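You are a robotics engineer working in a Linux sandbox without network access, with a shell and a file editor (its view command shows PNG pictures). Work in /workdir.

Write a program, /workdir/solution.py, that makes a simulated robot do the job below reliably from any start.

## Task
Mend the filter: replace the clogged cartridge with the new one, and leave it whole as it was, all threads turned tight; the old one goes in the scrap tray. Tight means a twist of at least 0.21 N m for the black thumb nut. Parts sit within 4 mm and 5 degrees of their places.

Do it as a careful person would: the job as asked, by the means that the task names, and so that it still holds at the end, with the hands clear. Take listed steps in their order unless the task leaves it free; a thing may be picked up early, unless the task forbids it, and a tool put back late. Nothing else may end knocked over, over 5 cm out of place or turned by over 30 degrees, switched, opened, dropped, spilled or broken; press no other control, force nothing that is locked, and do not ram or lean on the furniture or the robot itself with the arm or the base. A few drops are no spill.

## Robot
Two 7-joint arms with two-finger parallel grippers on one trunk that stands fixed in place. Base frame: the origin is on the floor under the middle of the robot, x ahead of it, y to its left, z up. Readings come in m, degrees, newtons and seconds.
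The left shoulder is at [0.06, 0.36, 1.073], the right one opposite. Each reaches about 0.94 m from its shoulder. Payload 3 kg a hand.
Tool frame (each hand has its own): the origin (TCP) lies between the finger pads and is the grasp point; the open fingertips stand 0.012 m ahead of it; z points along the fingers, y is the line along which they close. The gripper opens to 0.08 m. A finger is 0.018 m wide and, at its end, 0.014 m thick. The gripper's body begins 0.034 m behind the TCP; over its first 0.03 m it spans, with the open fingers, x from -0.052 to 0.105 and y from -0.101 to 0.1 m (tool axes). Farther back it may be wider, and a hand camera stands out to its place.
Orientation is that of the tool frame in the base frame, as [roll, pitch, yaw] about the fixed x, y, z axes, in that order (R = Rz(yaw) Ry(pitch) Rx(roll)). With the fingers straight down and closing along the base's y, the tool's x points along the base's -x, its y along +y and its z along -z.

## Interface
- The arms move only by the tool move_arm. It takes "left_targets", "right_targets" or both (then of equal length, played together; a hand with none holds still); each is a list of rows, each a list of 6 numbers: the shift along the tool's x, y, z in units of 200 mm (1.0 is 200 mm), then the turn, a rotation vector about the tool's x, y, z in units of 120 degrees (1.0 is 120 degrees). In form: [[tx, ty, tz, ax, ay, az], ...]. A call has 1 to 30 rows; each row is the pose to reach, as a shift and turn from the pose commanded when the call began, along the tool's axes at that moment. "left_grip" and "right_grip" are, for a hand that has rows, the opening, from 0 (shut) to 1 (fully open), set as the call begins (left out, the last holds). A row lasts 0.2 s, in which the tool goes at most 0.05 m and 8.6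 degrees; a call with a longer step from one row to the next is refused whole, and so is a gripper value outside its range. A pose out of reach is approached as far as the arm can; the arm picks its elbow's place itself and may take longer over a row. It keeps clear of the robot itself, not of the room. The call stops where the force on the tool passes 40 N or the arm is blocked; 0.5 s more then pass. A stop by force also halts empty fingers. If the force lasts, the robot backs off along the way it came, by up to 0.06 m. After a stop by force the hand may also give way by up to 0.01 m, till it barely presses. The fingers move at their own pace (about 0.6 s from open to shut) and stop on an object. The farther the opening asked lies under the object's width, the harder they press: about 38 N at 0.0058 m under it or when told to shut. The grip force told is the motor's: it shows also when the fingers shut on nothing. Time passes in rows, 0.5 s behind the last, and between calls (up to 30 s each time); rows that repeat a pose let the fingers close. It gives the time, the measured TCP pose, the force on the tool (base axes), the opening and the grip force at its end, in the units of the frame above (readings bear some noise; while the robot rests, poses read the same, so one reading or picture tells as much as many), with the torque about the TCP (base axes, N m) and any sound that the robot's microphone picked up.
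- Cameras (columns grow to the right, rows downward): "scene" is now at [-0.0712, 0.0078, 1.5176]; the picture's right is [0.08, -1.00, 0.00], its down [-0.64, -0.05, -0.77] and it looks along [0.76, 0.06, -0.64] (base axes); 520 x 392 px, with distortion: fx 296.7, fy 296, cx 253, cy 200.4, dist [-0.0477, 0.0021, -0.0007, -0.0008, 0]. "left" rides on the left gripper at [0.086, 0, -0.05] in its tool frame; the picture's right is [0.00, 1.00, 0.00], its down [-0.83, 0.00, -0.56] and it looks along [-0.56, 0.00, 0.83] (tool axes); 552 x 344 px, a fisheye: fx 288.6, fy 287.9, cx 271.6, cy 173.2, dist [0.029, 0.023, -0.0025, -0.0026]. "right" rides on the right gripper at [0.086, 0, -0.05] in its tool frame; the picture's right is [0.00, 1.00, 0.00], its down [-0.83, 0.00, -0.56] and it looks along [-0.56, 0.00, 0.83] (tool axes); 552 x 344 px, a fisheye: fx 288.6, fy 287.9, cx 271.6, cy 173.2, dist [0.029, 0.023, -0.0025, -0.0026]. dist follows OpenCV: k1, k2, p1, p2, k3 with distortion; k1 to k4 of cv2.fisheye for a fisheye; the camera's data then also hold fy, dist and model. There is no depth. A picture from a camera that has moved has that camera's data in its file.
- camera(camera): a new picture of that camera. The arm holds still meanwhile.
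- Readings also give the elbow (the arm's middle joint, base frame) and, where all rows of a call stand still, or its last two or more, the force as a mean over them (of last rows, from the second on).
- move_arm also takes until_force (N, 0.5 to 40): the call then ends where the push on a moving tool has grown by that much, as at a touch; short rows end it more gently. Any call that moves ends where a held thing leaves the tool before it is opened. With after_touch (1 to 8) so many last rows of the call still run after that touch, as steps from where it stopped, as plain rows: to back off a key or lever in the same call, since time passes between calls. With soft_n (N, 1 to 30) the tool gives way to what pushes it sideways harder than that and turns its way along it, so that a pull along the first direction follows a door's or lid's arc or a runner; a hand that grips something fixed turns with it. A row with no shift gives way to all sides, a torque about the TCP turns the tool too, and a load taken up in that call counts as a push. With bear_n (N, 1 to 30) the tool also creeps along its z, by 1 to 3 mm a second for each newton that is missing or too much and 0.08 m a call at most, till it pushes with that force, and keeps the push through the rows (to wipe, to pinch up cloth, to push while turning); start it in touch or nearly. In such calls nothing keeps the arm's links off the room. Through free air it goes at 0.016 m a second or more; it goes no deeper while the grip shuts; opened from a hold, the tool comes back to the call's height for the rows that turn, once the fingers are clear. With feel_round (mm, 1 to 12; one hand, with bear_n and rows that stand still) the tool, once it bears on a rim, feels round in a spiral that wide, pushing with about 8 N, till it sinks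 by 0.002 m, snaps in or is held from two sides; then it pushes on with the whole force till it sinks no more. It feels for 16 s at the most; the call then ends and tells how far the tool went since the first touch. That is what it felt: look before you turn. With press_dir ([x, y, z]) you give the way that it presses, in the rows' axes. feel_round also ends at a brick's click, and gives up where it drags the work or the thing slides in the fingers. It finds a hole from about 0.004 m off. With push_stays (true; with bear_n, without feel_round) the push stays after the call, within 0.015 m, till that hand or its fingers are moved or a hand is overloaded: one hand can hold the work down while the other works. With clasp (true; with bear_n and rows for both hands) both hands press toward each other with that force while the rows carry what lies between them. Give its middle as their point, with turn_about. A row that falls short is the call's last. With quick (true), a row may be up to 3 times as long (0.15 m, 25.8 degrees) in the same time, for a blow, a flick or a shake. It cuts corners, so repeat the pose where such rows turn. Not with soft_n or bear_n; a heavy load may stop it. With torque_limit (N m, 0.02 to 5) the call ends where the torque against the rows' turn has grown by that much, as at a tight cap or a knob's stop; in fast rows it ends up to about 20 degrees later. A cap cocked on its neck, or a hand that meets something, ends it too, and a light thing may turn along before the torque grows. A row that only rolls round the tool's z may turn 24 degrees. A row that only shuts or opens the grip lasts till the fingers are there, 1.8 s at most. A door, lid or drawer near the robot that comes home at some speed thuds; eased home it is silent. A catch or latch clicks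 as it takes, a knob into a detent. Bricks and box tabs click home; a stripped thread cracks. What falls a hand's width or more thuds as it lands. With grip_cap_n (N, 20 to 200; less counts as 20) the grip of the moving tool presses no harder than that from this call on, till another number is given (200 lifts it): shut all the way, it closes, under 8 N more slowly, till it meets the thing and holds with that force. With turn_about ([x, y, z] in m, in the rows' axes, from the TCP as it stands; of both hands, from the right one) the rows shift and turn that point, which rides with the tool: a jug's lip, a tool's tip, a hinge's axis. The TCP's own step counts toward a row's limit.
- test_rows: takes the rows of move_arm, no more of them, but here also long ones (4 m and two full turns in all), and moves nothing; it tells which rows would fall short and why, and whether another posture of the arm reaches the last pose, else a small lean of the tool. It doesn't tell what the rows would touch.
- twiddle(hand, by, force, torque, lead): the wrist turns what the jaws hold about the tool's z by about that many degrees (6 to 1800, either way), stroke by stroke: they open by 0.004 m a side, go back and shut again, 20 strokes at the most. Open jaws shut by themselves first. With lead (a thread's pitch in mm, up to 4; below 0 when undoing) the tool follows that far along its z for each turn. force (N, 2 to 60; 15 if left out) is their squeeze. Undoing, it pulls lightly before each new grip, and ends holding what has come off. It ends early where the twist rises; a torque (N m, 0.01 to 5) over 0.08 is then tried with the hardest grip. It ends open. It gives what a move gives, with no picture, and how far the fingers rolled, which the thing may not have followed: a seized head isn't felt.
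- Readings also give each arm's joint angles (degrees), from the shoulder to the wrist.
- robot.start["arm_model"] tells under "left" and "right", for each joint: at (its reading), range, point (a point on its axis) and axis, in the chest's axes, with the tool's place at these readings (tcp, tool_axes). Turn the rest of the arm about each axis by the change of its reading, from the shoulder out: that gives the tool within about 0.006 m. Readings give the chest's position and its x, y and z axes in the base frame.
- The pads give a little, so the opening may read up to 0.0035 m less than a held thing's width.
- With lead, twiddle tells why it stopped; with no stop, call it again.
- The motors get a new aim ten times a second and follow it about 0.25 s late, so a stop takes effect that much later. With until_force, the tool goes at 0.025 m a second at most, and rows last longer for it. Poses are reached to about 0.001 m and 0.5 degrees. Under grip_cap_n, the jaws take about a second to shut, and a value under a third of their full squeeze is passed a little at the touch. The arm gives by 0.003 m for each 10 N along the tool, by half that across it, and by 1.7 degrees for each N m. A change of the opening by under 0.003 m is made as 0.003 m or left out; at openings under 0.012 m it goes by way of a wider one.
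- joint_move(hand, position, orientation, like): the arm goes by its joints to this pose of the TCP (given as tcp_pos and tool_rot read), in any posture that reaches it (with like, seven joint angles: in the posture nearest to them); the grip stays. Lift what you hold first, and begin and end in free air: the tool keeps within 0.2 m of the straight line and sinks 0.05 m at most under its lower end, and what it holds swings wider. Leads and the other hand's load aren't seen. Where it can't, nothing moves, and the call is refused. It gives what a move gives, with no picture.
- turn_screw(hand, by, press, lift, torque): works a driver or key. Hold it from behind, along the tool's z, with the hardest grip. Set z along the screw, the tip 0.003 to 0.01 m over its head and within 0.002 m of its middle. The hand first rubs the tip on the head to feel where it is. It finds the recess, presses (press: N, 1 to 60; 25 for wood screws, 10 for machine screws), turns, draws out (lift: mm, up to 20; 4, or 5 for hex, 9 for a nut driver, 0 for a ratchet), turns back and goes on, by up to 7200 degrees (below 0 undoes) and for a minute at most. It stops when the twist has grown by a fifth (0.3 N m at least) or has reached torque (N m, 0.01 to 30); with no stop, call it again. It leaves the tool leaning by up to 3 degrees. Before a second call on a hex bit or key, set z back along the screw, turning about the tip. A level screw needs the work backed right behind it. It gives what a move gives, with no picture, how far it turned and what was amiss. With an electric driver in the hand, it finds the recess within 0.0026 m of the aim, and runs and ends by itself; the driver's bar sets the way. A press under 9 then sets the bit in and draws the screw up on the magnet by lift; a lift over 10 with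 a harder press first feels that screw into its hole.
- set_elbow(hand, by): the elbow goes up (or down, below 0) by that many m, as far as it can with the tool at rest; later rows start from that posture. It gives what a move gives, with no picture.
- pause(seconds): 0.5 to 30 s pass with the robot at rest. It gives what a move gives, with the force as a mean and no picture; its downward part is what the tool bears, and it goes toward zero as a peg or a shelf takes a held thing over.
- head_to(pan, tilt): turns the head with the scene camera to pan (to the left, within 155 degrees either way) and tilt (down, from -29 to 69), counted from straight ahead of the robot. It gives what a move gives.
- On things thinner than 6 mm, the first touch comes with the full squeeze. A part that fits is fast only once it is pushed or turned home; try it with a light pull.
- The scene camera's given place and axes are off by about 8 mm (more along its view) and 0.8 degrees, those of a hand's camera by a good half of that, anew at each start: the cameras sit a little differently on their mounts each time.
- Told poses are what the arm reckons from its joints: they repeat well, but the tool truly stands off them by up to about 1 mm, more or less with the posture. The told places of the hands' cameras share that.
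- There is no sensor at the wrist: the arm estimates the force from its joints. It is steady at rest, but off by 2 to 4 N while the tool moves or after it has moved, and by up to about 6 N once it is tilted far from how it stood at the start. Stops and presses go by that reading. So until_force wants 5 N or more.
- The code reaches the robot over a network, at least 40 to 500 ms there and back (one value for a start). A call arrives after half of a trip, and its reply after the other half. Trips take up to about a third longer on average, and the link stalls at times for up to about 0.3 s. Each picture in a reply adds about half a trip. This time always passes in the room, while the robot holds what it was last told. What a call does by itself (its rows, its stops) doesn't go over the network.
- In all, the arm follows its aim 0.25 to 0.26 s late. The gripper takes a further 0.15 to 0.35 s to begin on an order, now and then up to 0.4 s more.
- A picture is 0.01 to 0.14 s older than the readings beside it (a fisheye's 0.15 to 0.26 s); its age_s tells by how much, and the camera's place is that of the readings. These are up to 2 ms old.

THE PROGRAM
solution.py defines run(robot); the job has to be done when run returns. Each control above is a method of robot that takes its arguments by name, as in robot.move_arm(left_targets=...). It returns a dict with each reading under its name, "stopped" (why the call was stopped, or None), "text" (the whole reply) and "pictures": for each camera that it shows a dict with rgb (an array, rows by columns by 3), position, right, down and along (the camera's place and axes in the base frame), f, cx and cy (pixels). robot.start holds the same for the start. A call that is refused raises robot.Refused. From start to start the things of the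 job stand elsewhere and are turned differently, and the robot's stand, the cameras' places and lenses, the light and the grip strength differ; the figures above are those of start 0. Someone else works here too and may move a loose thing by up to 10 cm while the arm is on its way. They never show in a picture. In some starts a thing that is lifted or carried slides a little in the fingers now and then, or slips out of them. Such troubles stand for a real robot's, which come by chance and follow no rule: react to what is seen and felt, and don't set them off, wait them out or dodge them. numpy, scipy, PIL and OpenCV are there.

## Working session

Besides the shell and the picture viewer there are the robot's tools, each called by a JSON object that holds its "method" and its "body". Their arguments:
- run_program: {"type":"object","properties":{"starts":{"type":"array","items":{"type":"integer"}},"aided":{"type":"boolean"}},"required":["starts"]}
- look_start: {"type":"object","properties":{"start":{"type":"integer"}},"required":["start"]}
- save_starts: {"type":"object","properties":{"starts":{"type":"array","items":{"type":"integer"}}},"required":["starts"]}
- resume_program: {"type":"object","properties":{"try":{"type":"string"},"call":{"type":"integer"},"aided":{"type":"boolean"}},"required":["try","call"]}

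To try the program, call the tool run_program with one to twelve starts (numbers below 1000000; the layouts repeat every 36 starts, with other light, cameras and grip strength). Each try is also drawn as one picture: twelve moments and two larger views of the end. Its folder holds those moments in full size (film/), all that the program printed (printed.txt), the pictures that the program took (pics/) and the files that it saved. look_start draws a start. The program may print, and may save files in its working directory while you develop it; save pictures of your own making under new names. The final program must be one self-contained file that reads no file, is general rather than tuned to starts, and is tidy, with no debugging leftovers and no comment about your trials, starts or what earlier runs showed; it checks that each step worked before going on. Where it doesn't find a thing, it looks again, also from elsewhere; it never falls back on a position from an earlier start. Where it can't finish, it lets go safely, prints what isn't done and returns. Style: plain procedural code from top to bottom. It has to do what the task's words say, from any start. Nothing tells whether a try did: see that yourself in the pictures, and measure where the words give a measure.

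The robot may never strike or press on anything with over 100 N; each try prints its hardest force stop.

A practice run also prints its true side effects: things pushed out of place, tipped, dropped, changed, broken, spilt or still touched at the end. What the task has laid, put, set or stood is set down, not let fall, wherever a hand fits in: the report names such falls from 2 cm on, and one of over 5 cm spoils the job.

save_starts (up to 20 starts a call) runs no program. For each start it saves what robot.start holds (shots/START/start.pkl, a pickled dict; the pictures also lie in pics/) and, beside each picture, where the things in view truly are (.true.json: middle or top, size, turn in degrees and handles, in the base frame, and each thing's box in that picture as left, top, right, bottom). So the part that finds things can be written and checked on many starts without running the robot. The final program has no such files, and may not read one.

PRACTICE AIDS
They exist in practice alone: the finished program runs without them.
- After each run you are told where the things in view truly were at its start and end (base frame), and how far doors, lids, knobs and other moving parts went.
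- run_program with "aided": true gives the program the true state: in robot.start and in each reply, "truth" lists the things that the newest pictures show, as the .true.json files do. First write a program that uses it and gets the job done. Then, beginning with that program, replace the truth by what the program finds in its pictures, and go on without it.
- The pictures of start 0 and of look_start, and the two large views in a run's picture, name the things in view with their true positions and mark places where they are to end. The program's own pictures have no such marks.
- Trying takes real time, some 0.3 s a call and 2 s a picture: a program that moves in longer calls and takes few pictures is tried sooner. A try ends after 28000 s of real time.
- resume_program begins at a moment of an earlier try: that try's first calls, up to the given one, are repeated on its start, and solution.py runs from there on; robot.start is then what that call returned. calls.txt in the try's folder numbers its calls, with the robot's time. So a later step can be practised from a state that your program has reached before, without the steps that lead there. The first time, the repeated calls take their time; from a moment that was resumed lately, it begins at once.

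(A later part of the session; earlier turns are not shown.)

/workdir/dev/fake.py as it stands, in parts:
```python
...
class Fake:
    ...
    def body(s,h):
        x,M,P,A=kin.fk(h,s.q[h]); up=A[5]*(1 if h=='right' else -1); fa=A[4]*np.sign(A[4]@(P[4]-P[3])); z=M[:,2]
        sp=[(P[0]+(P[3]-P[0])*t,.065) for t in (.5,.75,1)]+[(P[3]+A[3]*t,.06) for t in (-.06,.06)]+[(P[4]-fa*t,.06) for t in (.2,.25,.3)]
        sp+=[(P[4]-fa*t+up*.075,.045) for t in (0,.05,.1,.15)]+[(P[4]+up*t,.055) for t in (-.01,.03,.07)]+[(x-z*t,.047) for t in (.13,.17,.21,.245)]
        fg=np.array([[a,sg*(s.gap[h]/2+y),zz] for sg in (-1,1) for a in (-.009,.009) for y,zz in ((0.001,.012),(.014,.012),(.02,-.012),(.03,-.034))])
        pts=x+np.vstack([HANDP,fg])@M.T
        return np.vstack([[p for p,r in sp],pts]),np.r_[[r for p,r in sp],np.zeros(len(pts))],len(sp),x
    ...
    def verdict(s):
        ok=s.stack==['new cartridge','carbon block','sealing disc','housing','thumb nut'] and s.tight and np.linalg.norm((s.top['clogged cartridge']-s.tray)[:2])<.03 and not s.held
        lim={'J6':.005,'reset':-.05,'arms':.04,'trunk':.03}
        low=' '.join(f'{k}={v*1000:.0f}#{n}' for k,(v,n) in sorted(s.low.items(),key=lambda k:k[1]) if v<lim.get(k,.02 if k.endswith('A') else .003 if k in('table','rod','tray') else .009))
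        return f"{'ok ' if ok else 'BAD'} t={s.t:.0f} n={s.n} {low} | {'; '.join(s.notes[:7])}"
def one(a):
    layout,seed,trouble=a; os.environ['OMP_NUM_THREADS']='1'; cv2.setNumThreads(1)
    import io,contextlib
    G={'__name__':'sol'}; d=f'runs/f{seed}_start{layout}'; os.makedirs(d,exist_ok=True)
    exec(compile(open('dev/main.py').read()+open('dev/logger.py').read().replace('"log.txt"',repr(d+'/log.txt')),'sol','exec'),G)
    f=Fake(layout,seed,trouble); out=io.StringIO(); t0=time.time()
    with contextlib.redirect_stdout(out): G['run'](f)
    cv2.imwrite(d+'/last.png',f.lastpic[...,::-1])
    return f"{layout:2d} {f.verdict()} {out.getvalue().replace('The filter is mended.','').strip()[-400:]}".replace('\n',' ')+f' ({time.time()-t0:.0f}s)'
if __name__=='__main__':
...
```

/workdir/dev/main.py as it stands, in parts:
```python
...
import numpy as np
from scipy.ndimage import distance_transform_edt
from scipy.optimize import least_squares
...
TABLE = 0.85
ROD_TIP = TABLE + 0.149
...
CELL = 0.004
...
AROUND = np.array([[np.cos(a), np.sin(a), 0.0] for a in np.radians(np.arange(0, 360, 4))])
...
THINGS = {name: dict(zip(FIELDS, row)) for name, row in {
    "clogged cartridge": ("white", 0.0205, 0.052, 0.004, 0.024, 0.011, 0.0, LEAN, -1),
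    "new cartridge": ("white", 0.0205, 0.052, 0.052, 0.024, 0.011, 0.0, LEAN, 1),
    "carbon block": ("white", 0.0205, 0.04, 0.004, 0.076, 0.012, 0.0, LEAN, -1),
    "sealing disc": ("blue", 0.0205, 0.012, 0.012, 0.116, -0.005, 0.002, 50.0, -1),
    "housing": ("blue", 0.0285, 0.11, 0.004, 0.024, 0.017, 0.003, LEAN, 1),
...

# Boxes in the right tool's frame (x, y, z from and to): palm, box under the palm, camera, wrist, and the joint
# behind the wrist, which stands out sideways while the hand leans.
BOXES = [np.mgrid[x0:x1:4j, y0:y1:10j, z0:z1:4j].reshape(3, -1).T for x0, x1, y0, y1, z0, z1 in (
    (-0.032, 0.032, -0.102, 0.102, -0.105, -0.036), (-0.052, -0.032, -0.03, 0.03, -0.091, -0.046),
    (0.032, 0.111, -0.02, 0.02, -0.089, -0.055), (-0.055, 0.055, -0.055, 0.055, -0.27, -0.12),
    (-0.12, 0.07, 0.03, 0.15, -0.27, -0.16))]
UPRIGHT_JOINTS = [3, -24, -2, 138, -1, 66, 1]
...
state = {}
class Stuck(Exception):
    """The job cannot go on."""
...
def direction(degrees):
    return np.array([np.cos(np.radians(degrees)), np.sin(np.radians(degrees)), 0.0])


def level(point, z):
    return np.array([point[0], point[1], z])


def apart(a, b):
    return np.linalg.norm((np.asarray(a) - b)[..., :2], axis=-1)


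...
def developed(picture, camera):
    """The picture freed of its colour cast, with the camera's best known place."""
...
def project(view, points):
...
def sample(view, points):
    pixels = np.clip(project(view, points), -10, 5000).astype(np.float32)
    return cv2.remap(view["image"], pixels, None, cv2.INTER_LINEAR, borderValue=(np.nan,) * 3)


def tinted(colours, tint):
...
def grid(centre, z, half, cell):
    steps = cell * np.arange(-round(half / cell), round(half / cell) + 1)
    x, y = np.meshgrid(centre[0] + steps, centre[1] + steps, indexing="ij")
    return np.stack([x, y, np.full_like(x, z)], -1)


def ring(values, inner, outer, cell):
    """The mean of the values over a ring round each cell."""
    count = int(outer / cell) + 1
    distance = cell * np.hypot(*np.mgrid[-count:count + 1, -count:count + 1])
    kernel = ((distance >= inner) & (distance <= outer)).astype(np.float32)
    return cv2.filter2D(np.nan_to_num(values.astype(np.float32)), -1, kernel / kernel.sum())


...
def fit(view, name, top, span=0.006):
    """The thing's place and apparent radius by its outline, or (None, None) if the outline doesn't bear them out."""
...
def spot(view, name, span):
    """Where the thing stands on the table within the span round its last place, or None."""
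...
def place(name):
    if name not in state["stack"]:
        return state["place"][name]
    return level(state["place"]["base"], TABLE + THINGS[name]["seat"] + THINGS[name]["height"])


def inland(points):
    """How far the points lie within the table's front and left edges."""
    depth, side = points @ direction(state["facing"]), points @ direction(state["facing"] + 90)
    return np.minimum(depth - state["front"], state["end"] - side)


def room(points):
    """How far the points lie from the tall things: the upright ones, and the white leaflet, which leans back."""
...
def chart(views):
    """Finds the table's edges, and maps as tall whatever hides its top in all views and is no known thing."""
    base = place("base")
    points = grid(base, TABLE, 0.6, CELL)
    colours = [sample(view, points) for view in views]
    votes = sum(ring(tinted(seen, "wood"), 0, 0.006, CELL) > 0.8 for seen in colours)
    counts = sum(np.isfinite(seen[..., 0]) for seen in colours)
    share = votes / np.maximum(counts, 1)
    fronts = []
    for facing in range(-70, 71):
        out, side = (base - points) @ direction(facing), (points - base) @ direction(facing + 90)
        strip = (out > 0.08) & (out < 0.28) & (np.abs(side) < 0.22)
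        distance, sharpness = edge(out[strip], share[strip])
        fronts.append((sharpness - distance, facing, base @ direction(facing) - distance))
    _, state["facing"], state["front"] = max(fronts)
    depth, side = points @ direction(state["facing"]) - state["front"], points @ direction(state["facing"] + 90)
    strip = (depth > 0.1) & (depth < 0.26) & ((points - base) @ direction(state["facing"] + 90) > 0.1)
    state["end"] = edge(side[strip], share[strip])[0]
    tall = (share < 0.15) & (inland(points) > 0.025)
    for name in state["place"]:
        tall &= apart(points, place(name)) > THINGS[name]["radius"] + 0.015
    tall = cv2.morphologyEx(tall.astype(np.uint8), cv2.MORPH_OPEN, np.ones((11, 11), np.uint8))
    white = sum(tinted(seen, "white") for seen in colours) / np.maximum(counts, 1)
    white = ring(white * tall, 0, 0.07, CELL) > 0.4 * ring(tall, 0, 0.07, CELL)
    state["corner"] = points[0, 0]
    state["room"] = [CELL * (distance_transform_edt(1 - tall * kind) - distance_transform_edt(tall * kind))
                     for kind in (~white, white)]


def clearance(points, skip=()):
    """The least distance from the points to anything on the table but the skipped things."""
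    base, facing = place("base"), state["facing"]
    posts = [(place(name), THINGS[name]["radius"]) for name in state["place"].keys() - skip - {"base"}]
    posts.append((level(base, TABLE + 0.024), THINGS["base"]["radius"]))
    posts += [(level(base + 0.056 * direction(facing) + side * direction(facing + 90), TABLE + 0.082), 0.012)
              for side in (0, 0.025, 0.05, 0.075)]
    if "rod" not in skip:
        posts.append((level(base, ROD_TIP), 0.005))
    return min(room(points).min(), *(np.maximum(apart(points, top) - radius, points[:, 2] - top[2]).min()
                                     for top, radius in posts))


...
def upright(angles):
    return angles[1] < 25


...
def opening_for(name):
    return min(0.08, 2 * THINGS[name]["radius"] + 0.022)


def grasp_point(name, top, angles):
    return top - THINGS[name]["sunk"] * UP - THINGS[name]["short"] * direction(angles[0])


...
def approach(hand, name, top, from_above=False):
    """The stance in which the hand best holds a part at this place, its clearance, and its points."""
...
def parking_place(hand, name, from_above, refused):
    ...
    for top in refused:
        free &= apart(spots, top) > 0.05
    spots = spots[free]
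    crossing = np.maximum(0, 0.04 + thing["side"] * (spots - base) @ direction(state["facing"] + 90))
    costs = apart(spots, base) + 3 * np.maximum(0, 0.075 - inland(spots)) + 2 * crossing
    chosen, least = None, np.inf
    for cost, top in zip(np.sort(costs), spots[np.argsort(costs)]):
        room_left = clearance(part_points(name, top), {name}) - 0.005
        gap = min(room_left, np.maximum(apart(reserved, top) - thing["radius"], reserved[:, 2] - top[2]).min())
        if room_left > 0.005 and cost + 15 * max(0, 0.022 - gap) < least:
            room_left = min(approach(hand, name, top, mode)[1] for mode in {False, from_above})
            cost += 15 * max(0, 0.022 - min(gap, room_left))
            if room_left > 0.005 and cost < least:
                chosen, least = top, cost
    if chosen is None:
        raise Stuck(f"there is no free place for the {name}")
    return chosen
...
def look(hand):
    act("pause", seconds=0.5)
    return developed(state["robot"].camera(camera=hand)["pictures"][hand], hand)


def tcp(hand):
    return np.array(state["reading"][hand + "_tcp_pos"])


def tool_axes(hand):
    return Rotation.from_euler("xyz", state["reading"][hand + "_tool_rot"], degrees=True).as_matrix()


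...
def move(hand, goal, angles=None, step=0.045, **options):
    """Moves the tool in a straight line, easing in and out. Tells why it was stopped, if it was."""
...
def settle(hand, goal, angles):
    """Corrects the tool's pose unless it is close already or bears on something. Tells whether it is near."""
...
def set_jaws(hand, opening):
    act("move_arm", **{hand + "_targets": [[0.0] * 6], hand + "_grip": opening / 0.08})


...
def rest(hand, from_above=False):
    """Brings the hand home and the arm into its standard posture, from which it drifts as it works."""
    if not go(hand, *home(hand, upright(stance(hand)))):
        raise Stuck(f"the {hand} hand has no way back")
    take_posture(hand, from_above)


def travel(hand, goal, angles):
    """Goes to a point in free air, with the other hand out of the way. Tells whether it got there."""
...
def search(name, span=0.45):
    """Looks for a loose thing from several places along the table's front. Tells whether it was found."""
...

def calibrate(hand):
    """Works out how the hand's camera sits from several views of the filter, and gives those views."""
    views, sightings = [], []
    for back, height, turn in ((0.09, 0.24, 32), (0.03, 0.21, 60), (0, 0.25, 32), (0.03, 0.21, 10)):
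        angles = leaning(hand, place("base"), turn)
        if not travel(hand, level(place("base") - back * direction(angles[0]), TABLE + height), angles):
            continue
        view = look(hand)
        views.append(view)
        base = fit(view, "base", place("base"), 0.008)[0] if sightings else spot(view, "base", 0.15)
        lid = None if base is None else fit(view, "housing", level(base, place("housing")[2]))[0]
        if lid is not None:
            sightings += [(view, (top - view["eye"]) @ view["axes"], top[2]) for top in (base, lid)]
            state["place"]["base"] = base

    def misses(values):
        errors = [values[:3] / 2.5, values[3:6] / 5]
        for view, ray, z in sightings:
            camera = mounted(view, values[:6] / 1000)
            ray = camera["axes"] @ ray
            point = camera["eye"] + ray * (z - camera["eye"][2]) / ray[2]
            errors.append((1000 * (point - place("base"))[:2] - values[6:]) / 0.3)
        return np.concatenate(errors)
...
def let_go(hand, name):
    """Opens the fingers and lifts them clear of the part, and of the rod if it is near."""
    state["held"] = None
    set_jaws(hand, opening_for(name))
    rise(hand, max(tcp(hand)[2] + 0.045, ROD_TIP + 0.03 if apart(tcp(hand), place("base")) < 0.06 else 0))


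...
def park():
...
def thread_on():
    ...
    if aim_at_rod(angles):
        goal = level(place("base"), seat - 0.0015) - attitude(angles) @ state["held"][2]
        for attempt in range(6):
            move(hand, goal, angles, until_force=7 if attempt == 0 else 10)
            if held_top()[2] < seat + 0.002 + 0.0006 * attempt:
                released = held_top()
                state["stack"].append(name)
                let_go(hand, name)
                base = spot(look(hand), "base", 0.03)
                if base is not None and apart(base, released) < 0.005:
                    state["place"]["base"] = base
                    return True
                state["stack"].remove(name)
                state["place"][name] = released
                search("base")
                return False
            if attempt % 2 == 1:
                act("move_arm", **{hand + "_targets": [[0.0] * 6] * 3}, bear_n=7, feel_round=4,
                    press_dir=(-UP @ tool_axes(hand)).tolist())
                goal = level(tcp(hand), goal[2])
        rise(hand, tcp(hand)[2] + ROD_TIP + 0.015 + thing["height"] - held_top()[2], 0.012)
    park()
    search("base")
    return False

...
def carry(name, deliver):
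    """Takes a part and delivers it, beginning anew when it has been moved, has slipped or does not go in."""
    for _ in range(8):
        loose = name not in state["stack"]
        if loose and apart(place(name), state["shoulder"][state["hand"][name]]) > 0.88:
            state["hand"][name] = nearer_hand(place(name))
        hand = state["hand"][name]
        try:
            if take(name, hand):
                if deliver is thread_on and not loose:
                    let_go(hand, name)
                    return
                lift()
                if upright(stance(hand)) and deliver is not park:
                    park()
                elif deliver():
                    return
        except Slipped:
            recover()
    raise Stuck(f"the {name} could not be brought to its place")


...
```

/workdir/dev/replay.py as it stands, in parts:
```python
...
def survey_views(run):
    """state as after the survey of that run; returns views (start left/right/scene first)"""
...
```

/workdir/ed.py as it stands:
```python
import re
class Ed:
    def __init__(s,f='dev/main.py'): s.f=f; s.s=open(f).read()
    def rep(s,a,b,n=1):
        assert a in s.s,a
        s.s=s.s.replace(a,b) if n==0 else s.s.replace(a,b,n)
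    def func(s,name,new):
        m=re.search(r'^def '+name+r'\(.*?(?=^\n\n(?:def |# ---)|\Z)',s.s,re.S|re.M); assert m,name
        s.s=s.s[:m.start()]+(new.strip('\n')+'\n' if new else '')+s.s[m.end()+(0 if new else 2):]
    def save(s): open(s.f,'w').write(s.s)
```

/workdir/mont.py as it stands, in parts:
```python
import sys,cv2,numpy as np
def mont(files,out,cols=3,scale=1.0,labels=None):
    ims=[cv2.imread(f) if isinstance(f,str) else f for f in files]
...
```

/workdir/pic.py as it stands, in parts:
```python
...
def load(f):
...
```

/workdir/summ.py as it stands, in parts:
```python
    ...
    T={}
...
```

```bash
cd /workdir; sed -i 's/^UPRIGHT_JOINTS = .*/UPRIGHT_JOINTS = [-8, -23, -2, 136, -1, 66, -10]/; s/^LEANING_JOINTS = .*/LEANING_JOINTS = [-9, -29, -1, 154, -88, 22, -78]/' dev/main.py; cat > t.py <<'EOF'
import sys; sys.path.insert(0,'dev')
from replay import *
ims=[]
for run in ['010_start0','010_start13','010_start19','010_start21','010_start24','010_start28']:
    V,F,T=survey_views(run); V=V[1:]; a=45 if run.endswith('t0') else 0
    g=grid((0,0),0,.5,CELL); P=level(F,.85)+g[...,:1]*direction(a)+g[...,1:2]*direction(a+90)
    C=[sample(v,P) for v in V]; n=np.maximum(1,sum(np.isfinite(c[...,0]) for c in C))
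    w=sum(ring(tinted(c,'wood'),0,.006,CELL)>.8 for c in C)/n; o=sum(ring(tinted(c,'orange'),0,.006,CELL)>.8 for c in C)/n
    ims.append((np.stack([0*w,o,w],-1)*255).astype(np.uint8)[::-1,::-1][40:200,:160].copy())
mont(ims,'m1.png',6,1.4)
EOF
python3 t.py
```

```text
(no output)
```

View /workdir/m1.png

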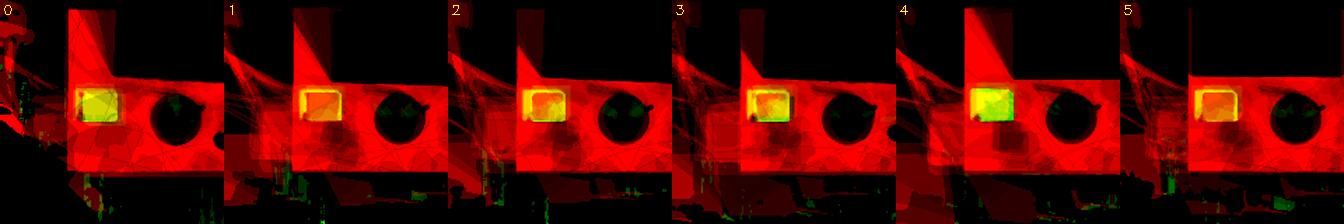

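```bash
cd /workdir; python3 - <<'EOF'
from ed import Ed
e=Ed()
e.rep('ring(tinted(seen, "wood"), 0, 0.006, CELL) > 0.8','ring(tinted(seen, "wood") | tinted(seen, "orange"), 0, 0.006, CELL) > 0.8')
e.save()
EOF
export OMP_NUM_THREADS=1 OPENBLAS_NUM_THREADS=1; time python3 dev/fake.py 0 0 24 21 0 28 19 13 18 2
```

```text
24 ok  t=1079 n=355 table=2#97 |   (42s)
21 BAD t=654 n=251 table=2#95 |  The filter is not mended: the housing is not to be seen standing on the table. On the rod: new cartridge, carbon block, sealing disc. (35s)
 0 BAD t=680 n=261 table=2#95 |  The filter is not mended: the new cartridge could not be brought to its place. On the rod: nothing. (31s)
28 ok  t=914 n=273 table=2#98 |   (32s)
19 ok  t=913 n=271 table=2#98 |   (35s)
13 ok  t=908 n=273 table=2#98 |   (40s)
18 BAD t=585 n=195 table=2#96 |  The filter is not mended: the new cartridge could not be brought to its place. On the rod: nothing. (44s)
 2 ok  t=905 n=269 table=2#95 | short right 8 #269  (49s)
real	2m44.276s
user	5m3.640s
sys	0m4.291s
```

```bash
cd /workdir; python3 lg.py f0_start21 v | grep -n -E "parking_place|housing" | tail -22; echo; python3 lg.py f0_start0 v | grep -E "parking_place"; python3 lg.py f0_start0 n 140 175 | cut -c1-150 | head -50; echo; python3 lg.py f0_start18 v | grep -E "parking_place";python3 lg.py f0_start18 n 150 170 | cut -c1-150 | head -30
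```

```text
55:  = parking_place nut [0.6710 -0.3350 0.8680]
60:> carry housing park #62 t368
61: > take housing right #62 t368
63:  = fit housing [0.7160 -0.0499 0.9840] r28.57
66:  = parking_place housing [0.7609 -0.1999 0.9600]
78:  = parking_place disc [0.6559 0.0700 0.8620]
90:  = parking_place block [0.6110 0.0251 0.8900]
150:> carry housing thread_on #200 t575
151: > take housing right #200 t575
152:  = spot housing [0.7610 -0.1999 0.9600]
153:  = fit housing [0.7610 -0.1999 0.9600] r28.56
157:   = fit housing [0.6209 -0.0472 1.1210] r28.54
166: > take housing right #225 t611
167:  = spot housing None
168:  > search housing #232 t624
169:   = spot housing None
170:   = spot housing None
171:   = spot housing None
172:   = spot housing None
173:   = spot housing None
175: ! take Stuck('the housing is not to be seen standing on the table') #251 t653
176:! carry Stuck('the housing is not to be seen standing on the table') #251 t653

  = parking_place nut [0.6640 -0.0840 0.8680]
  = parking_place housing [0.8590 -0.2489 0.9600]
  = parking_place disc [0.6190 0.0060 0.8620]
  = parking_place block [0.5290 0.0510 0.8900]
  = parking_place new [0.7540 -0.1590 0.9020]
  = parking_place new [0.7540 -0.1590 0.9020]
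  = parking_place new [0.7540 -0.1590 0.9020]
  = parking_place new [0.7540 -0.1590 0.9020]
  = parking_place new [0.7540 -0.1590 0.9020]
  = parking_place new [0.7540 -0.1590 0.9020]
  = parking_place new [0.7540 -0.1590 0.9020]
  = parking_place new [0.7540 -0.1590 0.9020]
  #140 mv R rows=1 grip=0.787 t=501 [0.4799 -0.4401 1.1100] h-180.0 l0.0 gap63.0 F [0,0,0]
  #141 mv L rows=11 t=504 [0.5201 0.4399 1.1100] h36.0 l57.0 gap63.0 F [0,0,0]
  #142 mv R rows=17 t=508 [0.8069 -0.1599 0.9370] h-95.0 l-4.1 gap63.0 F [0,0,0]
  #144 cam right   = spot new [0.8071 -0.1598 0.9020]
  #145 mv R rows=1 t=510 [0.8070 -0.1598 0.9370] h-95.0 l-4.1 gap63.0 F [0,0,0]
  #146 mv R rows=2 uf=14 t=512 [0.8071 -0.1598 0.8910] h-95.0 l-4.1 gap63.0 F [0,0,0]
  #148 cam right   = fit new [0.8071 -0.1599 0.9020] r20.41
  #149 mv R rows=1 grip=0.000 t=514 [0.8071 -0.1598 0.8910] h-95.0 l-4.1 gap40.0 F [0,0,0]
 < take True
 > lift
  #150 mv R rows=2 t=515 [0.8071 -0.1598 0.9060] h-95.0 l-4.1 gap40.0 F [0,0,0]
 > park
  = parking_place new [0.7540 -0.1590 0.9020]
  > set_down [0.7540 -0.1590 0.9020]
   #151 mv R rows=3 t=517 [0.7519 -0.1599 0.9212] h-86.0 l0.0 gap40.0 F [0,0,0]
   #152 mv R rows=2 uf=9 t=519 [0.7520 -0.1600 0.8907] h-86.0 l0.0 gap40.0 F [0,0,0] STOP:force
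   #153 mv R rows=1 grip=0.787 t=520 [0.7520 -0.1600 0.8907] h-86.0 l0.0 gap63.0 F [0,0,0]
   #154 mv R rows=3 t=521 [0.7520 -0.1600 0.9357] h-86.0 l0.0 gap63.0 F [0,0,0]
  < set_down True
 < park True
 > take new right
  #155 mv R rows=18 t=525 [0.4798 -0.4401 1.1098] h-180.0 l0.0 gap63.0 F [0,0,0]
  #156 joint_move R position=(0.480,-0.440,1.110) orientation=(180.000,0.000,180.000) like=(-8,-23,-2,136) t=528 [0.4799 -0.4401 1.1100] h-180.0 l0.0 
  #157 mv R rows=1 grip=0.787 t=529 [0.4799 -0.4401 1.1100] h-180.0 l0.0 gap63.0 F [0,0,0]
  #158 mv R rows=18 t=533 [0.7540 -0.1591 0.9370] h-86.0 l0.0 gap63.0 F [0,0,0]
  #160 cam right   = spot new [0.7520 -0.1593 0.9020]
  #161 mv R rows=1 t=535 [0.7520 -0.1592 0.9370] h-86.0 l0.0 gap63.0 F [0,0,0]
  #162 mv R rows=2 uf=14 t=538 [0.7520 -0.1593 0.8910] h-86.0 l0.0 gap63.0 F [0,0,0]
  #164 cam right   = fit new [0.7520 -0.1593 0.9020] r20.50
  #165 mv R rows=1 grip=0.000 t=540 [0.7520 -0.1593 0.8910] h-86.0 l0.0 gap40.0 F [0,0,0]
 < take True
 > lift
  #166 mv R rows=2 t=541 [0.7520 -0.1593 0.9060] h-86.0 l0.0 gap40.0 F [0,0,0]
 > park
  = parking_place new [0.7540 -0.1590 0.9020]
  > set_down [0.7540 -0.1590 0.9020]
   #167 mv R rows=1 t=542 [0.7540 -0.1591 0.9210] h-86.0 l0.0 gap40.0 F [0,0,0]
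   #168 mv R rows=2 uf=9 t=544 [0.7540 -0.1591 0.8905] h-86.0 l0.0 gap40.0 F [0,0,0] STOP:force
   #169 mv R rows=1 grip=0.787 t=545 [0.7540 -0.1591 0.8905] h-86.0 l0.0 gap63.0 F [0,0,0]
   #170 mv R rows=3 t=546 [0.7540 -0.1591 0.9355] h-86.0 l0.0 gap63.0 F [0,0,0]
  < set_down True
 < park True
 > take new right
  #171 mv R rows=18 t=550 [0.4799 -0.4401 1.1100] h-180.0 l0.0 gap63.0 F [0,0,0]
  #172 mv R rows=1 grip=0.787 t=551 [0.4799 -0.4401 1.1100] h-180.0 l0.0 gap63.0 F [0,0,0]
  #173 mv R rows=18 t=555 [0.7540 -0.1590 0.9370] h-86.0 l0.0 gap63.0 F [0,0,0]
  #175 cam right   = spot new [0.7541 -0.1590 0.9020]

  = parking_place nut [0.6410 -0.1550 0.8680]
  = parking_place housing [0.7310 -0.1851 0.9600]
  = parking_place disc [0.6409 0.0549 0.8620]
  = parking_place block [0.6108 -0.0052 0.8900]
   #150 mv R rows=5 t=515 [0.5540 -0.3155 1.0700] h-21.9 l57.0 gap63.0 F [0,0,0]
   #152 cam right    = spot new [0.8698 -0.3157 0.9020]
  < search True
 < take False
 > take new right
  #153 mv R rows=5 t=518 [0.5202 -0.4399 1.1100] h-36.0 l57.0 gap63.0 F [0,0,0]
  #154 joint_move R position=(0.480,-0.440,1.110) orientation=(180.000,0.000,180.000) like=(-8,-23,-2,136) t=521 [0.4801 -0.4399 1.1100] h-180.0 l0.0 
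  #155 mv R rows=1 grip=0.787 t=521 [0.4801 -0.4399 1.1100] h-180.0 l0.0 gap63.0 F [0,0,0]
  > search new
   #156 joint_move R position=(0.520,-0.440,1.110) orientation=(180.000,-57.000,-36.000) like=(-9,-29,-1,154) t=524 [0.5201 -0.4399 1.1100] h-36.0 l57
   #157 mv R rows=5 t=526 [0.5540 -0.3157 1.0700] h-21.9 l57.0 gap63.0 F [0,0,0]
   #159 cam right    = spot new [0.8697 -0.3156 0.9020]
  < search True
 < take False
 > take new right
  #160 mv R rows=5 t=529 [0.5201 -0.4399 1.1100] h-36.0 l57.0 gap63.0 F [0,0,0]
  #161 joint_move R position=(0.480,-0.440,1.110) orientation=(180.000,0.000,180.000) like=(-8,-23,-2,136) t=532 [0.4801 -0.4399 1.1100] h-180.0 l0.0 
  #162 mv R rows=1 grip=0.787 t=533 [0.4801 -0.4399 1.1100] h-180.0 l0.0 gap63.0 F [0,0,0]
  > search new
   #163 joint_move R position=(0.520,-0.440,1.110) orientation=(180.000,-57.000,-36.000) like=(-9,-29,-1,154) t=536 [0.5201 -0.4399 1.1100] h-36.0 l57
   #164 mv R rows=5 t=537 [0.5540 -0.3156 1.0700] h-21.9 l57.0 gap63.0 F [0,0,0]
   #166 cam right    = spot new [0.8697 -0.3157 0.9020]
  < search True
 < take False
 > take new right
  #167 mv R rows=5 t=540 [0.5201 -0.4399 1.1100] h-36.0 l57.0 gap63.0 F [0,0,0]
  #168 joint_move R position=(0.480,-0.440,1.110) orientation=(180.000,0.000,180.000) like=(-8,-23,-2,136) t=543 [0.4801 -0.4399 1.1100] h-180.0 l0.0 
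  #169 mv R rows=1 grip=0.787 t=544 [0.4801 -0.4399 1.1100] h-180.0 l0.0 gap63.0 F [0,0,0]
  > search new
   #170 joint_move R position=(0.520,-0.440,1.110) orientation=(180.000,-57.000,-36.000) like=(-9,-29,-1,154) t=547 [0.5201 -0.4399 1.1100] h-36.0 l57
```

```bash
cd /workdir; python3 lg.py f0_start21 n 208 226 | cut -c1-140 | head -40; cat > dev/dbg.py <<'EOF'
import sys; sys.path.insert(0,'dev'); sys.path.insert(0,'.')
import main, fake, numpy as np, cv2
from main import *
from mont import mont
np.set_printoptions(precision=3,suppress=True,linewidth=200)
class Halt(BaseException): pass
def until(layout,n,seed=0,trouble=0):
    f=fake.Fake(layout,seed,trouble); old=f.read
    def read(stopped):
        if f.n>n: raise Halt
        return old(stopped)
    f.read=read
    try: main.run(f)
    except Halt: pass
    return f
def draw(pts=(),c=.002):
    F=place('base'); G=grid(F,.85,.46,c); i=np.full((*G.shape[:2],3),200,np.uint8); i[inland(G)<0]=120; i[room(G)<=0]=(80,40,40); i[room(G+[0,0,.1])<=0]=(40,40,40)
    px=lambda p:(int((p[1]-G[0,0,1])/c),int((p[0]-G[0,0,0])/c))
    for n in state['place']: cv2.circle(i,px(place(n)),int(THINGS[n]['radius']/c),(0,0,255),1)
    for p in pts: cv2.circle(i,px(p),0,(255,0,255) if p[2]>.96 else (0,130,0),1)
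    return i[::-1,::-1][90:370].copy()
EOF
cat > t.py <<'EOF'
import sys; sys.path.insert(0,'dev')
from dbg import *
ims=[]
for L,n in ((0,139),(18,150)):
    f=until(L,n); top=place('new cartridge')
    for m in (False,True):
        a,g,p=approach('right','new cartridge',top,m); print(L,m,a,g); ims.append(draw(p))
mont(ims,'m1.png',2,1.3)
EOF
OMP_NUM_THREADS=1 python3 t.py
```

```text
  #209 cam right   = fit housing [0.7610 -0.1999 0.9600] r28.56
  #210 mv R rows=1 grip=0.000 t=591 [0.7580 -0.1998 0.9430] h-2.2 l57.0 gap56.0 F [0,0,0]
 < take True
 > lift
  #211 mv R rows=2 t=592 [0.7580 -0.1998 0.9580] h-2.2 l57.0 gap56.0 F [0,0,0]
 > thread_on
  > aim_at_rod [-1.6952 57.0000 0.0000]
   #212 mv R rows=5 t=593 [0.7580 -0.1998 1.1040] h-2.2 l57.0 gap56.0 F [0,0,0]
   #213 mv R rows=7 t=595 [0.6179 -0.0472 1.1040] h-1.7 l57.0 gap56.0 F [0,0,0]
   #215 cam right    = fit housing [0.6209 -0.0472 1.1210] r28.54
   = fit base [0.7160 -0.0501 0.8675] r65.39
   #216 mv R rows=8 t=599 [0.7129 -0.0500 1.1040] h-1.6 l57.0 gap56.0 F [0,0,0]
   #217 mv R rows=1 t=600 [0.7130 -0.0502 1.0971] h-1.7 l57.0 gap56.0 F [0,0,0]
  < aim_at_rod True
  #218 mv R rows=5 uf=7 t=606 [0.7129 -0.0501 0.9665] h-1.7 l57.0 gap56.0 F [0,0,0] STOP:force
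  #219 mv R rows=1 grip=0.988 t=606 [0.7129 -0.0501 0.9665] h-1.7 l57.0 gap79.0 F [0,0,0]
  #220 mv R rows=4 t=608 [0.7129 -0.0501 1.0290] h-1.7 l57.0 gap79.0 F [0,0,0]
  #222 cam right   = spot base None
  > search base
   #223 mv R rows=6 t=611 [0.5581 -0.0500 1.0700] h4.9 l57.0 gap79.0 F [0,0,0]
   #225 cam right    = spot base [0.7161 -0.0503 0.8675]
  < search True
 < thread_on False
 > take housing right
  #226 mv R rows=14 t=615 [0.5195 -0.4402 1.1100] h-36.0 l57.0 gap79.0 F [0,0,0]
0 False [-11.994  57.      0.   ] 0.009769547086287411
0 True [-95.     -4.105 -11.276] 0.018971527866682384
18 False [-11.862  57.      0.   ] -0.036000000000000004
18 True [-248.      -3.879   11.356] -0.012
```

View /workdir/m1.png

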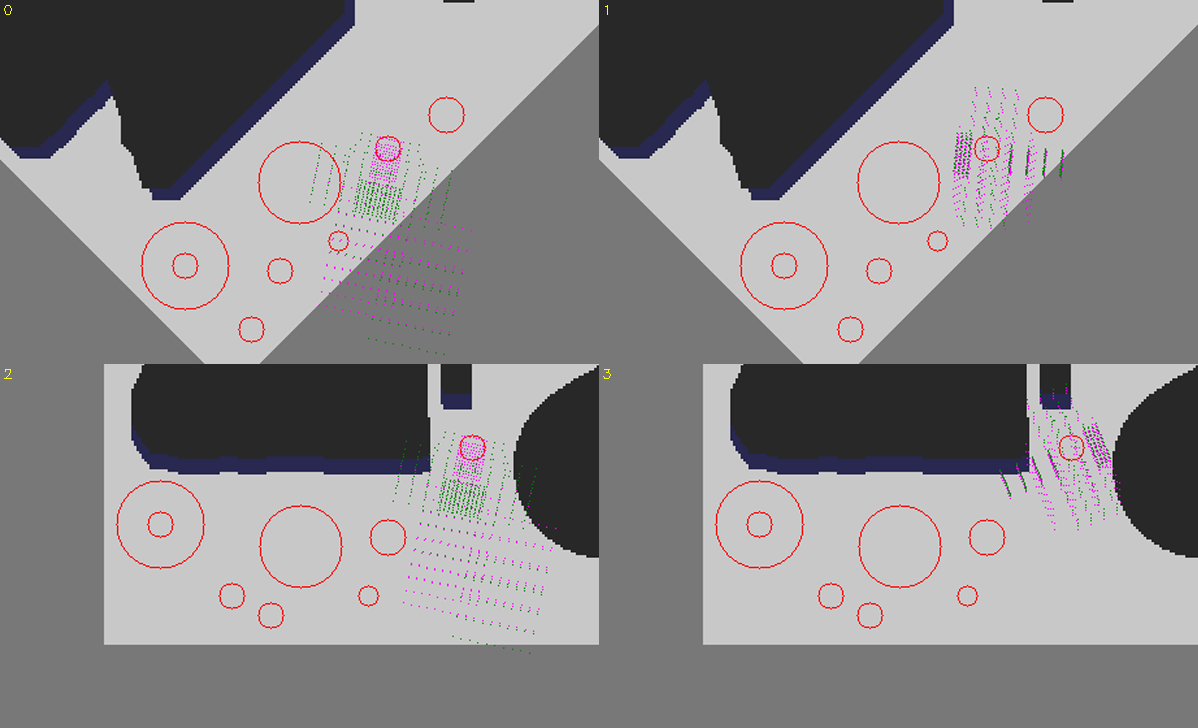

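```bash
cd /workdir; python3 - <<'EOF'
from ed import Ed
e=Ed()
e.rep('''(-0.055, 0.055, -0.055, 0.055, -0.27, -0.12),
    (-0.12''','''(-0.055, 0.055, -0.055, 0.055, -0.15, -0.12),
    (-0.04, 0.04, -0.04, 0.04, -0.27, -0.17), (-0.12''')
e.rep('''palm, box under the palm, camera, wrist, and the joint
# behind the wrist, which''','''palm, box under the palm, camera, flange, wrist, and the
# joint behind the wrist, which''')
e.rep('''    tall = cv2.morphologyEx(tall.astype(np.uint8), cv2.MORPH_OPEN, np.ones((11, 11), np.uint8))
''','''    bulk = binary_dilation(binary_opening(tall, np.ones((17, 17))), iterations=5)
    tall = bulk & binary_opening(tall, np.ones((9, 9)))
''')
e.rep('from scipy.ndimage import distance_transform_edt','from scipy.ndimage import binary_dilation, binary_opening, distance_transform_edt')
e.rep('distance_transform_edt(1 - tall * kind) - distance_transform_edt(tall * kind)','distance_transform_edt(~(tall & kind)) - distance_transform_edt(tall & kind)')
e.rep('''    """The least distance from the points to anything on the table but the skipped things."""''','''    """The least gap between the points and anything on the table but the skipped things."""''')
e.rep('''    return min(room(points).min(), *(np.maximum(apart(points, top) - radius, points[:, 2] - top[2]).min()
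                                     for top, radius in posts))''','''    return min(room(points).min(), *(post_gap(points, top, radius) for top, radius in posts))''')
e.rep('def clearance(','''def post_gap(points, top, radius):
    """The least gap between the points and an upright round thing. Heights are better known, so they count double."""
    return np.maximum(apart(points, top) - radius, 2 * (points[:, 2] - top[2])).min()


def clearance(''')
e.rep('np.maximum(apart(reserved, top) - thing["radius"], reserved[:, 2] - top[2]).min())','post_gap(reserved, top, thing["radius"]))')
e.rep('def calibrate(','''def find(name, hand, span):
    """Updates a thing's place by a look from where the hand is, or else by a search."""
    seen = spot(look(hand), name, span)
    if seen is not None:
        state["place"][name] = seen
    elif not search(name):
        raise Stuck(f"the {name} is not to be seen standing on the table")


def calibrate(''')
e.func('take','''
def take(name, hand, wanted_gap):
    """Grips a part where it stands, from above if a leaning hand has too little room. Tells whether it holds it."""
    on_rod = name in state["stack"]
    top = place(name)
    angles, gap, _ = approach(hand, name, top)
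    if gap < wanted_gap and not on_rod:
        angles, gap, _ = max((approach(hand, name, top, mode) for mode in (False, True)), key=lambda way: way[1])
    rest(hand, upright(angles))
    set_jaws(hand, opening_for(name))
    hover = level(grasp_point(name, top, angles), (ROD_TIP if on_rod else top[2]) + 0.035)
    if gap > 0:
        travel(hand, hover, angles)
    find("base" if on_rod else name, hand, 0.03)
    if apart(place(name), top) > 0.01 or np.linalg.norm(tcp(hand) - hover) > 0.01:
        return False
    top = place(name)
    goal = grasp_point(name, top, angles)
    move(hand, level(goal, hover[2]), angles)
    if not move(hand, goal, angles, until_force=14) and settle(hand, goal, angles):
        view = look(hand)
        seen, state["radius"] = fit(view, name, top, 0.003)
        if on_rod and name != "housing":
            seen = fit(view, "base", place("base"), 0.003)[0]
        if seen is not None and apart(seen, top) < 0.003:
            set_jaws(hand, 0)
            if abs(state["reading"][hand + "_finger_gap"] - 2 * THINGS[name]["radius"]) < 0.004:
                state["held"] = hand, name, (top - tcp(hand)) @ tool_axes(hand)
                return True
    let_go(hand, name)
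    return False
''')
e.rep('''    view = look(hand)
    for thing in ("tray", name):
        seen = spot(view, thing, 0.15)
        if seen is None and not search(thing):
            raise Stuck(f"the {thing} is not to be seen")
        if seen is not None:
            state["place"][thing] = seen
''','''    find("tray", hand, 0.15)
    find(name, hand, 0.15)
''')
e.rep('''                base = spot(look(hand), "base", 0.03)
                if base is not None and apart(base, released) < 0.005:
                    state["place"]["base"] = base
                    return True
                state["stack"].remove(name)
                state["place"][name] = released
                search("base")
                return False
''','''                find("base", hand, 0.03)
                if apart(place("base"), released) < 0.005:
                    return True
                state["stack"].remove(name)
                state["place"][name] = level(released, TABLE + thing["height"])
                return False
''')
e.rep('''    for _ in range(8):
        loose = name''','''    wanted_gap = 0.015
    for _ in range(8):
        loose = name''')
e.rep('if take(name, hand):','if take(name, hand, wanted_gap):')
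e.rep('''                    park()
                elif deliver():''','''                    park()
                    wanted_gap = 0.004
                elif deliver():''')
e.save()
e=Ed('dev/fake.py')
e.rep("k in('table','rod','tray') else .009","k in('rod','tray') else .001 if k=='table' else .009")
e.rep("""    return f"{layout:2d} {f.verdict()}""","""    L=open(d+'/log.txt').read(); f.notes.insert(0,'takes %d searches %d'%(L.count('> take'),L.count('> search')))
    return f"{layout:2d} {f.verdict()}""")
e.save()
EOF
export OMP_NUM_THREADS=1 OPENBLAS_NUM_THREADS=1; (python3 dev/fake.py 0 0 > /tmp/fake0.txt 2>&1 &) ; sleep 570; cat /tmp/fake0.txt
```

```text
 0 ok  t=903 n=267 base=6#156 | takes 9 searches 0; short right 8 #267  (35s)
 1 ok  t=892 n=265  | takes 9 searches 0  (35s)
 2 ok  t=891 n=263  | takes 9 searches 0; short right 9 #263  (49s)
 3 ok  t=898 n=269  | takes 9 searches 0  (45s)
 4 ok  t=886 n=263  | takes 9 searches 0  (39s)
 5 ok  t=898 n=266  | takes 9 searches 0  (40s)
 6 ok  t=899 n=266  | takes 9 searches 0; short left 9 #266  (36s)
 7 ok  t=892 n=265  | takes 9 searches 0  (38s)
 8 ok  t=897 n=268  | takes 9 searches 1  (43s)
 9 ok  t=900 n=268 part=9#60 | takes 9 searches 0  (42s)
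10 ok  t=893 n=265  | takes 9 searches 0  (36s)
11 ok  t=896 n=268  | takes 9 searches 0  (45s)
12 ok  t=892 n=265  | takes 9 searches 0  (39s)
13 ok  t=907 n=272 partA=-3#148 | takes 9 searches 0  (41s)
14 ok  t=908 n=268  | takes 9 searches 0; short left 9 #268  (41s)
15 ok  t=911 n=270  | takes 9 searches 0; short left 7 #270  (40s)
16 ok  t=893 n=264  | takes 9 searches 0  (45s)
17 ok  t=893 n=265  | takes 9 searches 0  (43s)
18 BAD t=504 n=161  | takes 12 searches 0 The filter is not mended: the new cartridge could not be brought to its place. On the rod: nothing. (32s)
19 ok  t=906 n=269  | takes 9 searches 0  (38s)
20 ok  t=895 n=265  | takes 9 searches 0; short left 7 #265  (36s)
21 ok  t=892 n=267  | takes 9 searches 1  (36s)
22 ok  t=898 n=267  | takes 9 searches 0  (31s)
23 ok  t=889 n=264  | takes 9 searches 0  (34s)
24 ok  t=902 n=270  | takes 9 searches 0  (33s)
25 ok  t=909 n=274  | takes 9 searches 0  (37s)
26 ok  t=892 n=265  | takes 9 searches 0  (37s)
27 ok  t=898 n=267  | takes 9 searches 0  (38s)
28 ok  t=907 n=270  | takes 9 searches 0  (34s)
```

```bash
cd /workdir; sleep 100; tail -7 /tmp/fake0.txt; python3 lg.py f0_start13 f 143 150 | cut -c1-170; cat > t.py <<'EOF'
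import sys; sys.path.insert(0,'dev')
from dbg import *
ims=[]
for L,n in ((13,147),(18,150)):
    f=until(L,n); top=place('new cartridge')
    for m in (False,True):
        a,g,p=approach('right','new cartridge',top,m); print(L,m,a,g); i=draw(p)
        if L==13 and not m:
            P,r,na,x=f.body('right'); F=place('base')
            for q,rr in zip(P[:na],r):
                if q[2]-rr<1.0: cv2.circle(i,(int(230-(q[1]-F[1])/.002),int(140-(q[0]-F[0])/.002)),int(rr/.002),(255,0,0),1)
        ims.append(i)
mont(ims,'m1.png',2,1.3)
EOF
OMP_NUM_THREADS=1 python3 t.py
```

```text
28 ok  t=907 n=270  | takes 9 searches 0  (34s)
29 ok  t=893 n=263  | takes 9 searches 0; short left 7 #263  (35s)
30 ok  t=895 n=266  | takes 9 searches 0  (34s)
31 ok  t=906 n=268  | takes 9 searches 0; short left 9 #268  (41s)
32 ok  t=891 n=265  | takes 9 searches 0  (41s)
33 ok  t=895 n=265  | takes 9 searches 0  (35s)
34 ok  t=886 n=263  | takes 9 searches 0  (37s)
  #143 mv R rows=2 t=504 [0.7948 -0.1849 1.1100] h-31.6 l57.0 gap63.0 F [0,0,0] J [2,24,22,94,-78,50,-82]
  #144 mv R rows=6 t=506 [0.7948 -0.1849 0.9370] h-31.6 l57.0 gap63.0 F [0,0,0] J [5,38,17,95,-93,47,-62]
  #146 cam right   = spot new [0.7951 -0.1850 0.9020]
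  #147 mv R rows=1 t=508 [0.7950 -0.1850 0.9370] h-31.6 l57.0 gap63.0 F [0,0,0] J [5,38,17,95,-93,47,-62]
  #148 mv R rows=2 uf=14 t=511 [0.7951 -0.1850 0.8910] h-31.6 l57.0 gap63.0 F [0,0,0] J [6,42,15,94,-97,47,-58]
  #150 cam right   = fit new [0.7951 -0.1850 0.9020] r20.47
13 False [-31.601  57.      0.   ] 0.00894427190999916
13 True [-239.   -0.    0.] -0.01649242250247064
18 False [-11.875  57.      0.   ] -0.036000000000000004
18 True [-248.      -3.882   11.355] -0.008
```

View /workdir/m1.png

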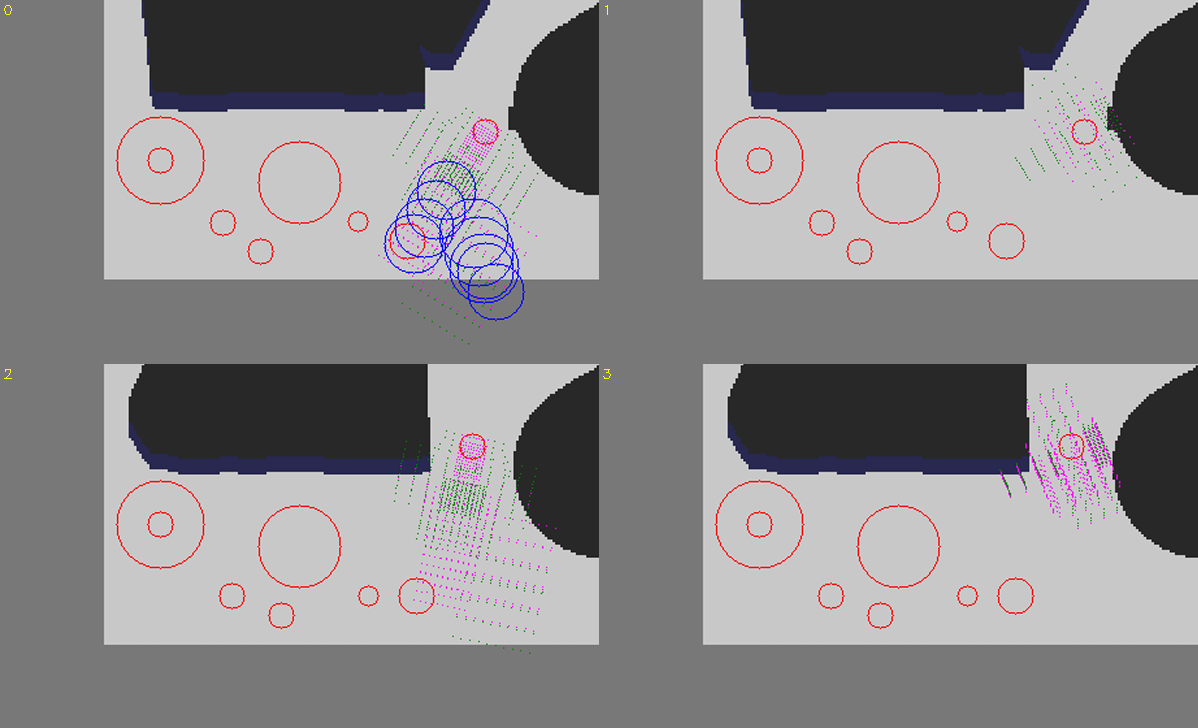

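```bash
cd /workdir; cat > t.py <<'EOF'
import sys; sys.path.insert(0,'dev')
from main import *
from mont import mont
import pickle
st=pickle.load(open('shots/18/start.pkl','rb')); state['mount']={c:np.zeros(6) for c in ('left','right','scene')}
F=np.array([.716,-.05,0]); ims=[]
for c in ('scene','left','right'):
    v=developed(st['pictures'][c],c); im=cv2.resize(v['rgb'][...,::-1],None,fx=3,fy=3,interpolation=cv2.INTER_CUBIC)
    def line(P,col): cv2.polylines(im,[(project(v,F+np.array(P))*3+1).round().astype(np.int32)],False,col,1)
    x0,y0,y1=.122,-.2,.22
    for sl,col in ((.25,(0,255,0)),(.364,(255,0,255)),(.5,(255,255,0))):
        C=np.array([[x0,y0,.85],[x0+sl*.265,y0,1.115],[x0+sl*.265,y1,1.115],[x0,y1,.85],[x0,y0,.85]])
        line(np.vstack([np.linspace(a,b,12) for a,b in zip(C,C[1:])]),col)
    line(np.array([.12,-.47,.85])+.135*AROUND,(0,255,255)); line(np.array([.154,-.266,.902])+.0205*AROUND,(0,255,255)); line(np.array([0,0,.8675])+.0654*AROUND,(0,255,255))
    u=(project(v,F+[.13,-.08,.93])*3).astype(int); x,y=np.clip(u-[330,250],0,[im.shape[1]-660,im.shape[0]-500]); ims.append(im[y:y+500,x:x+660])
mont(ims[::2],'m1.png',2,1)
EOF
python3 t.py
```

```text
(no output)
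```

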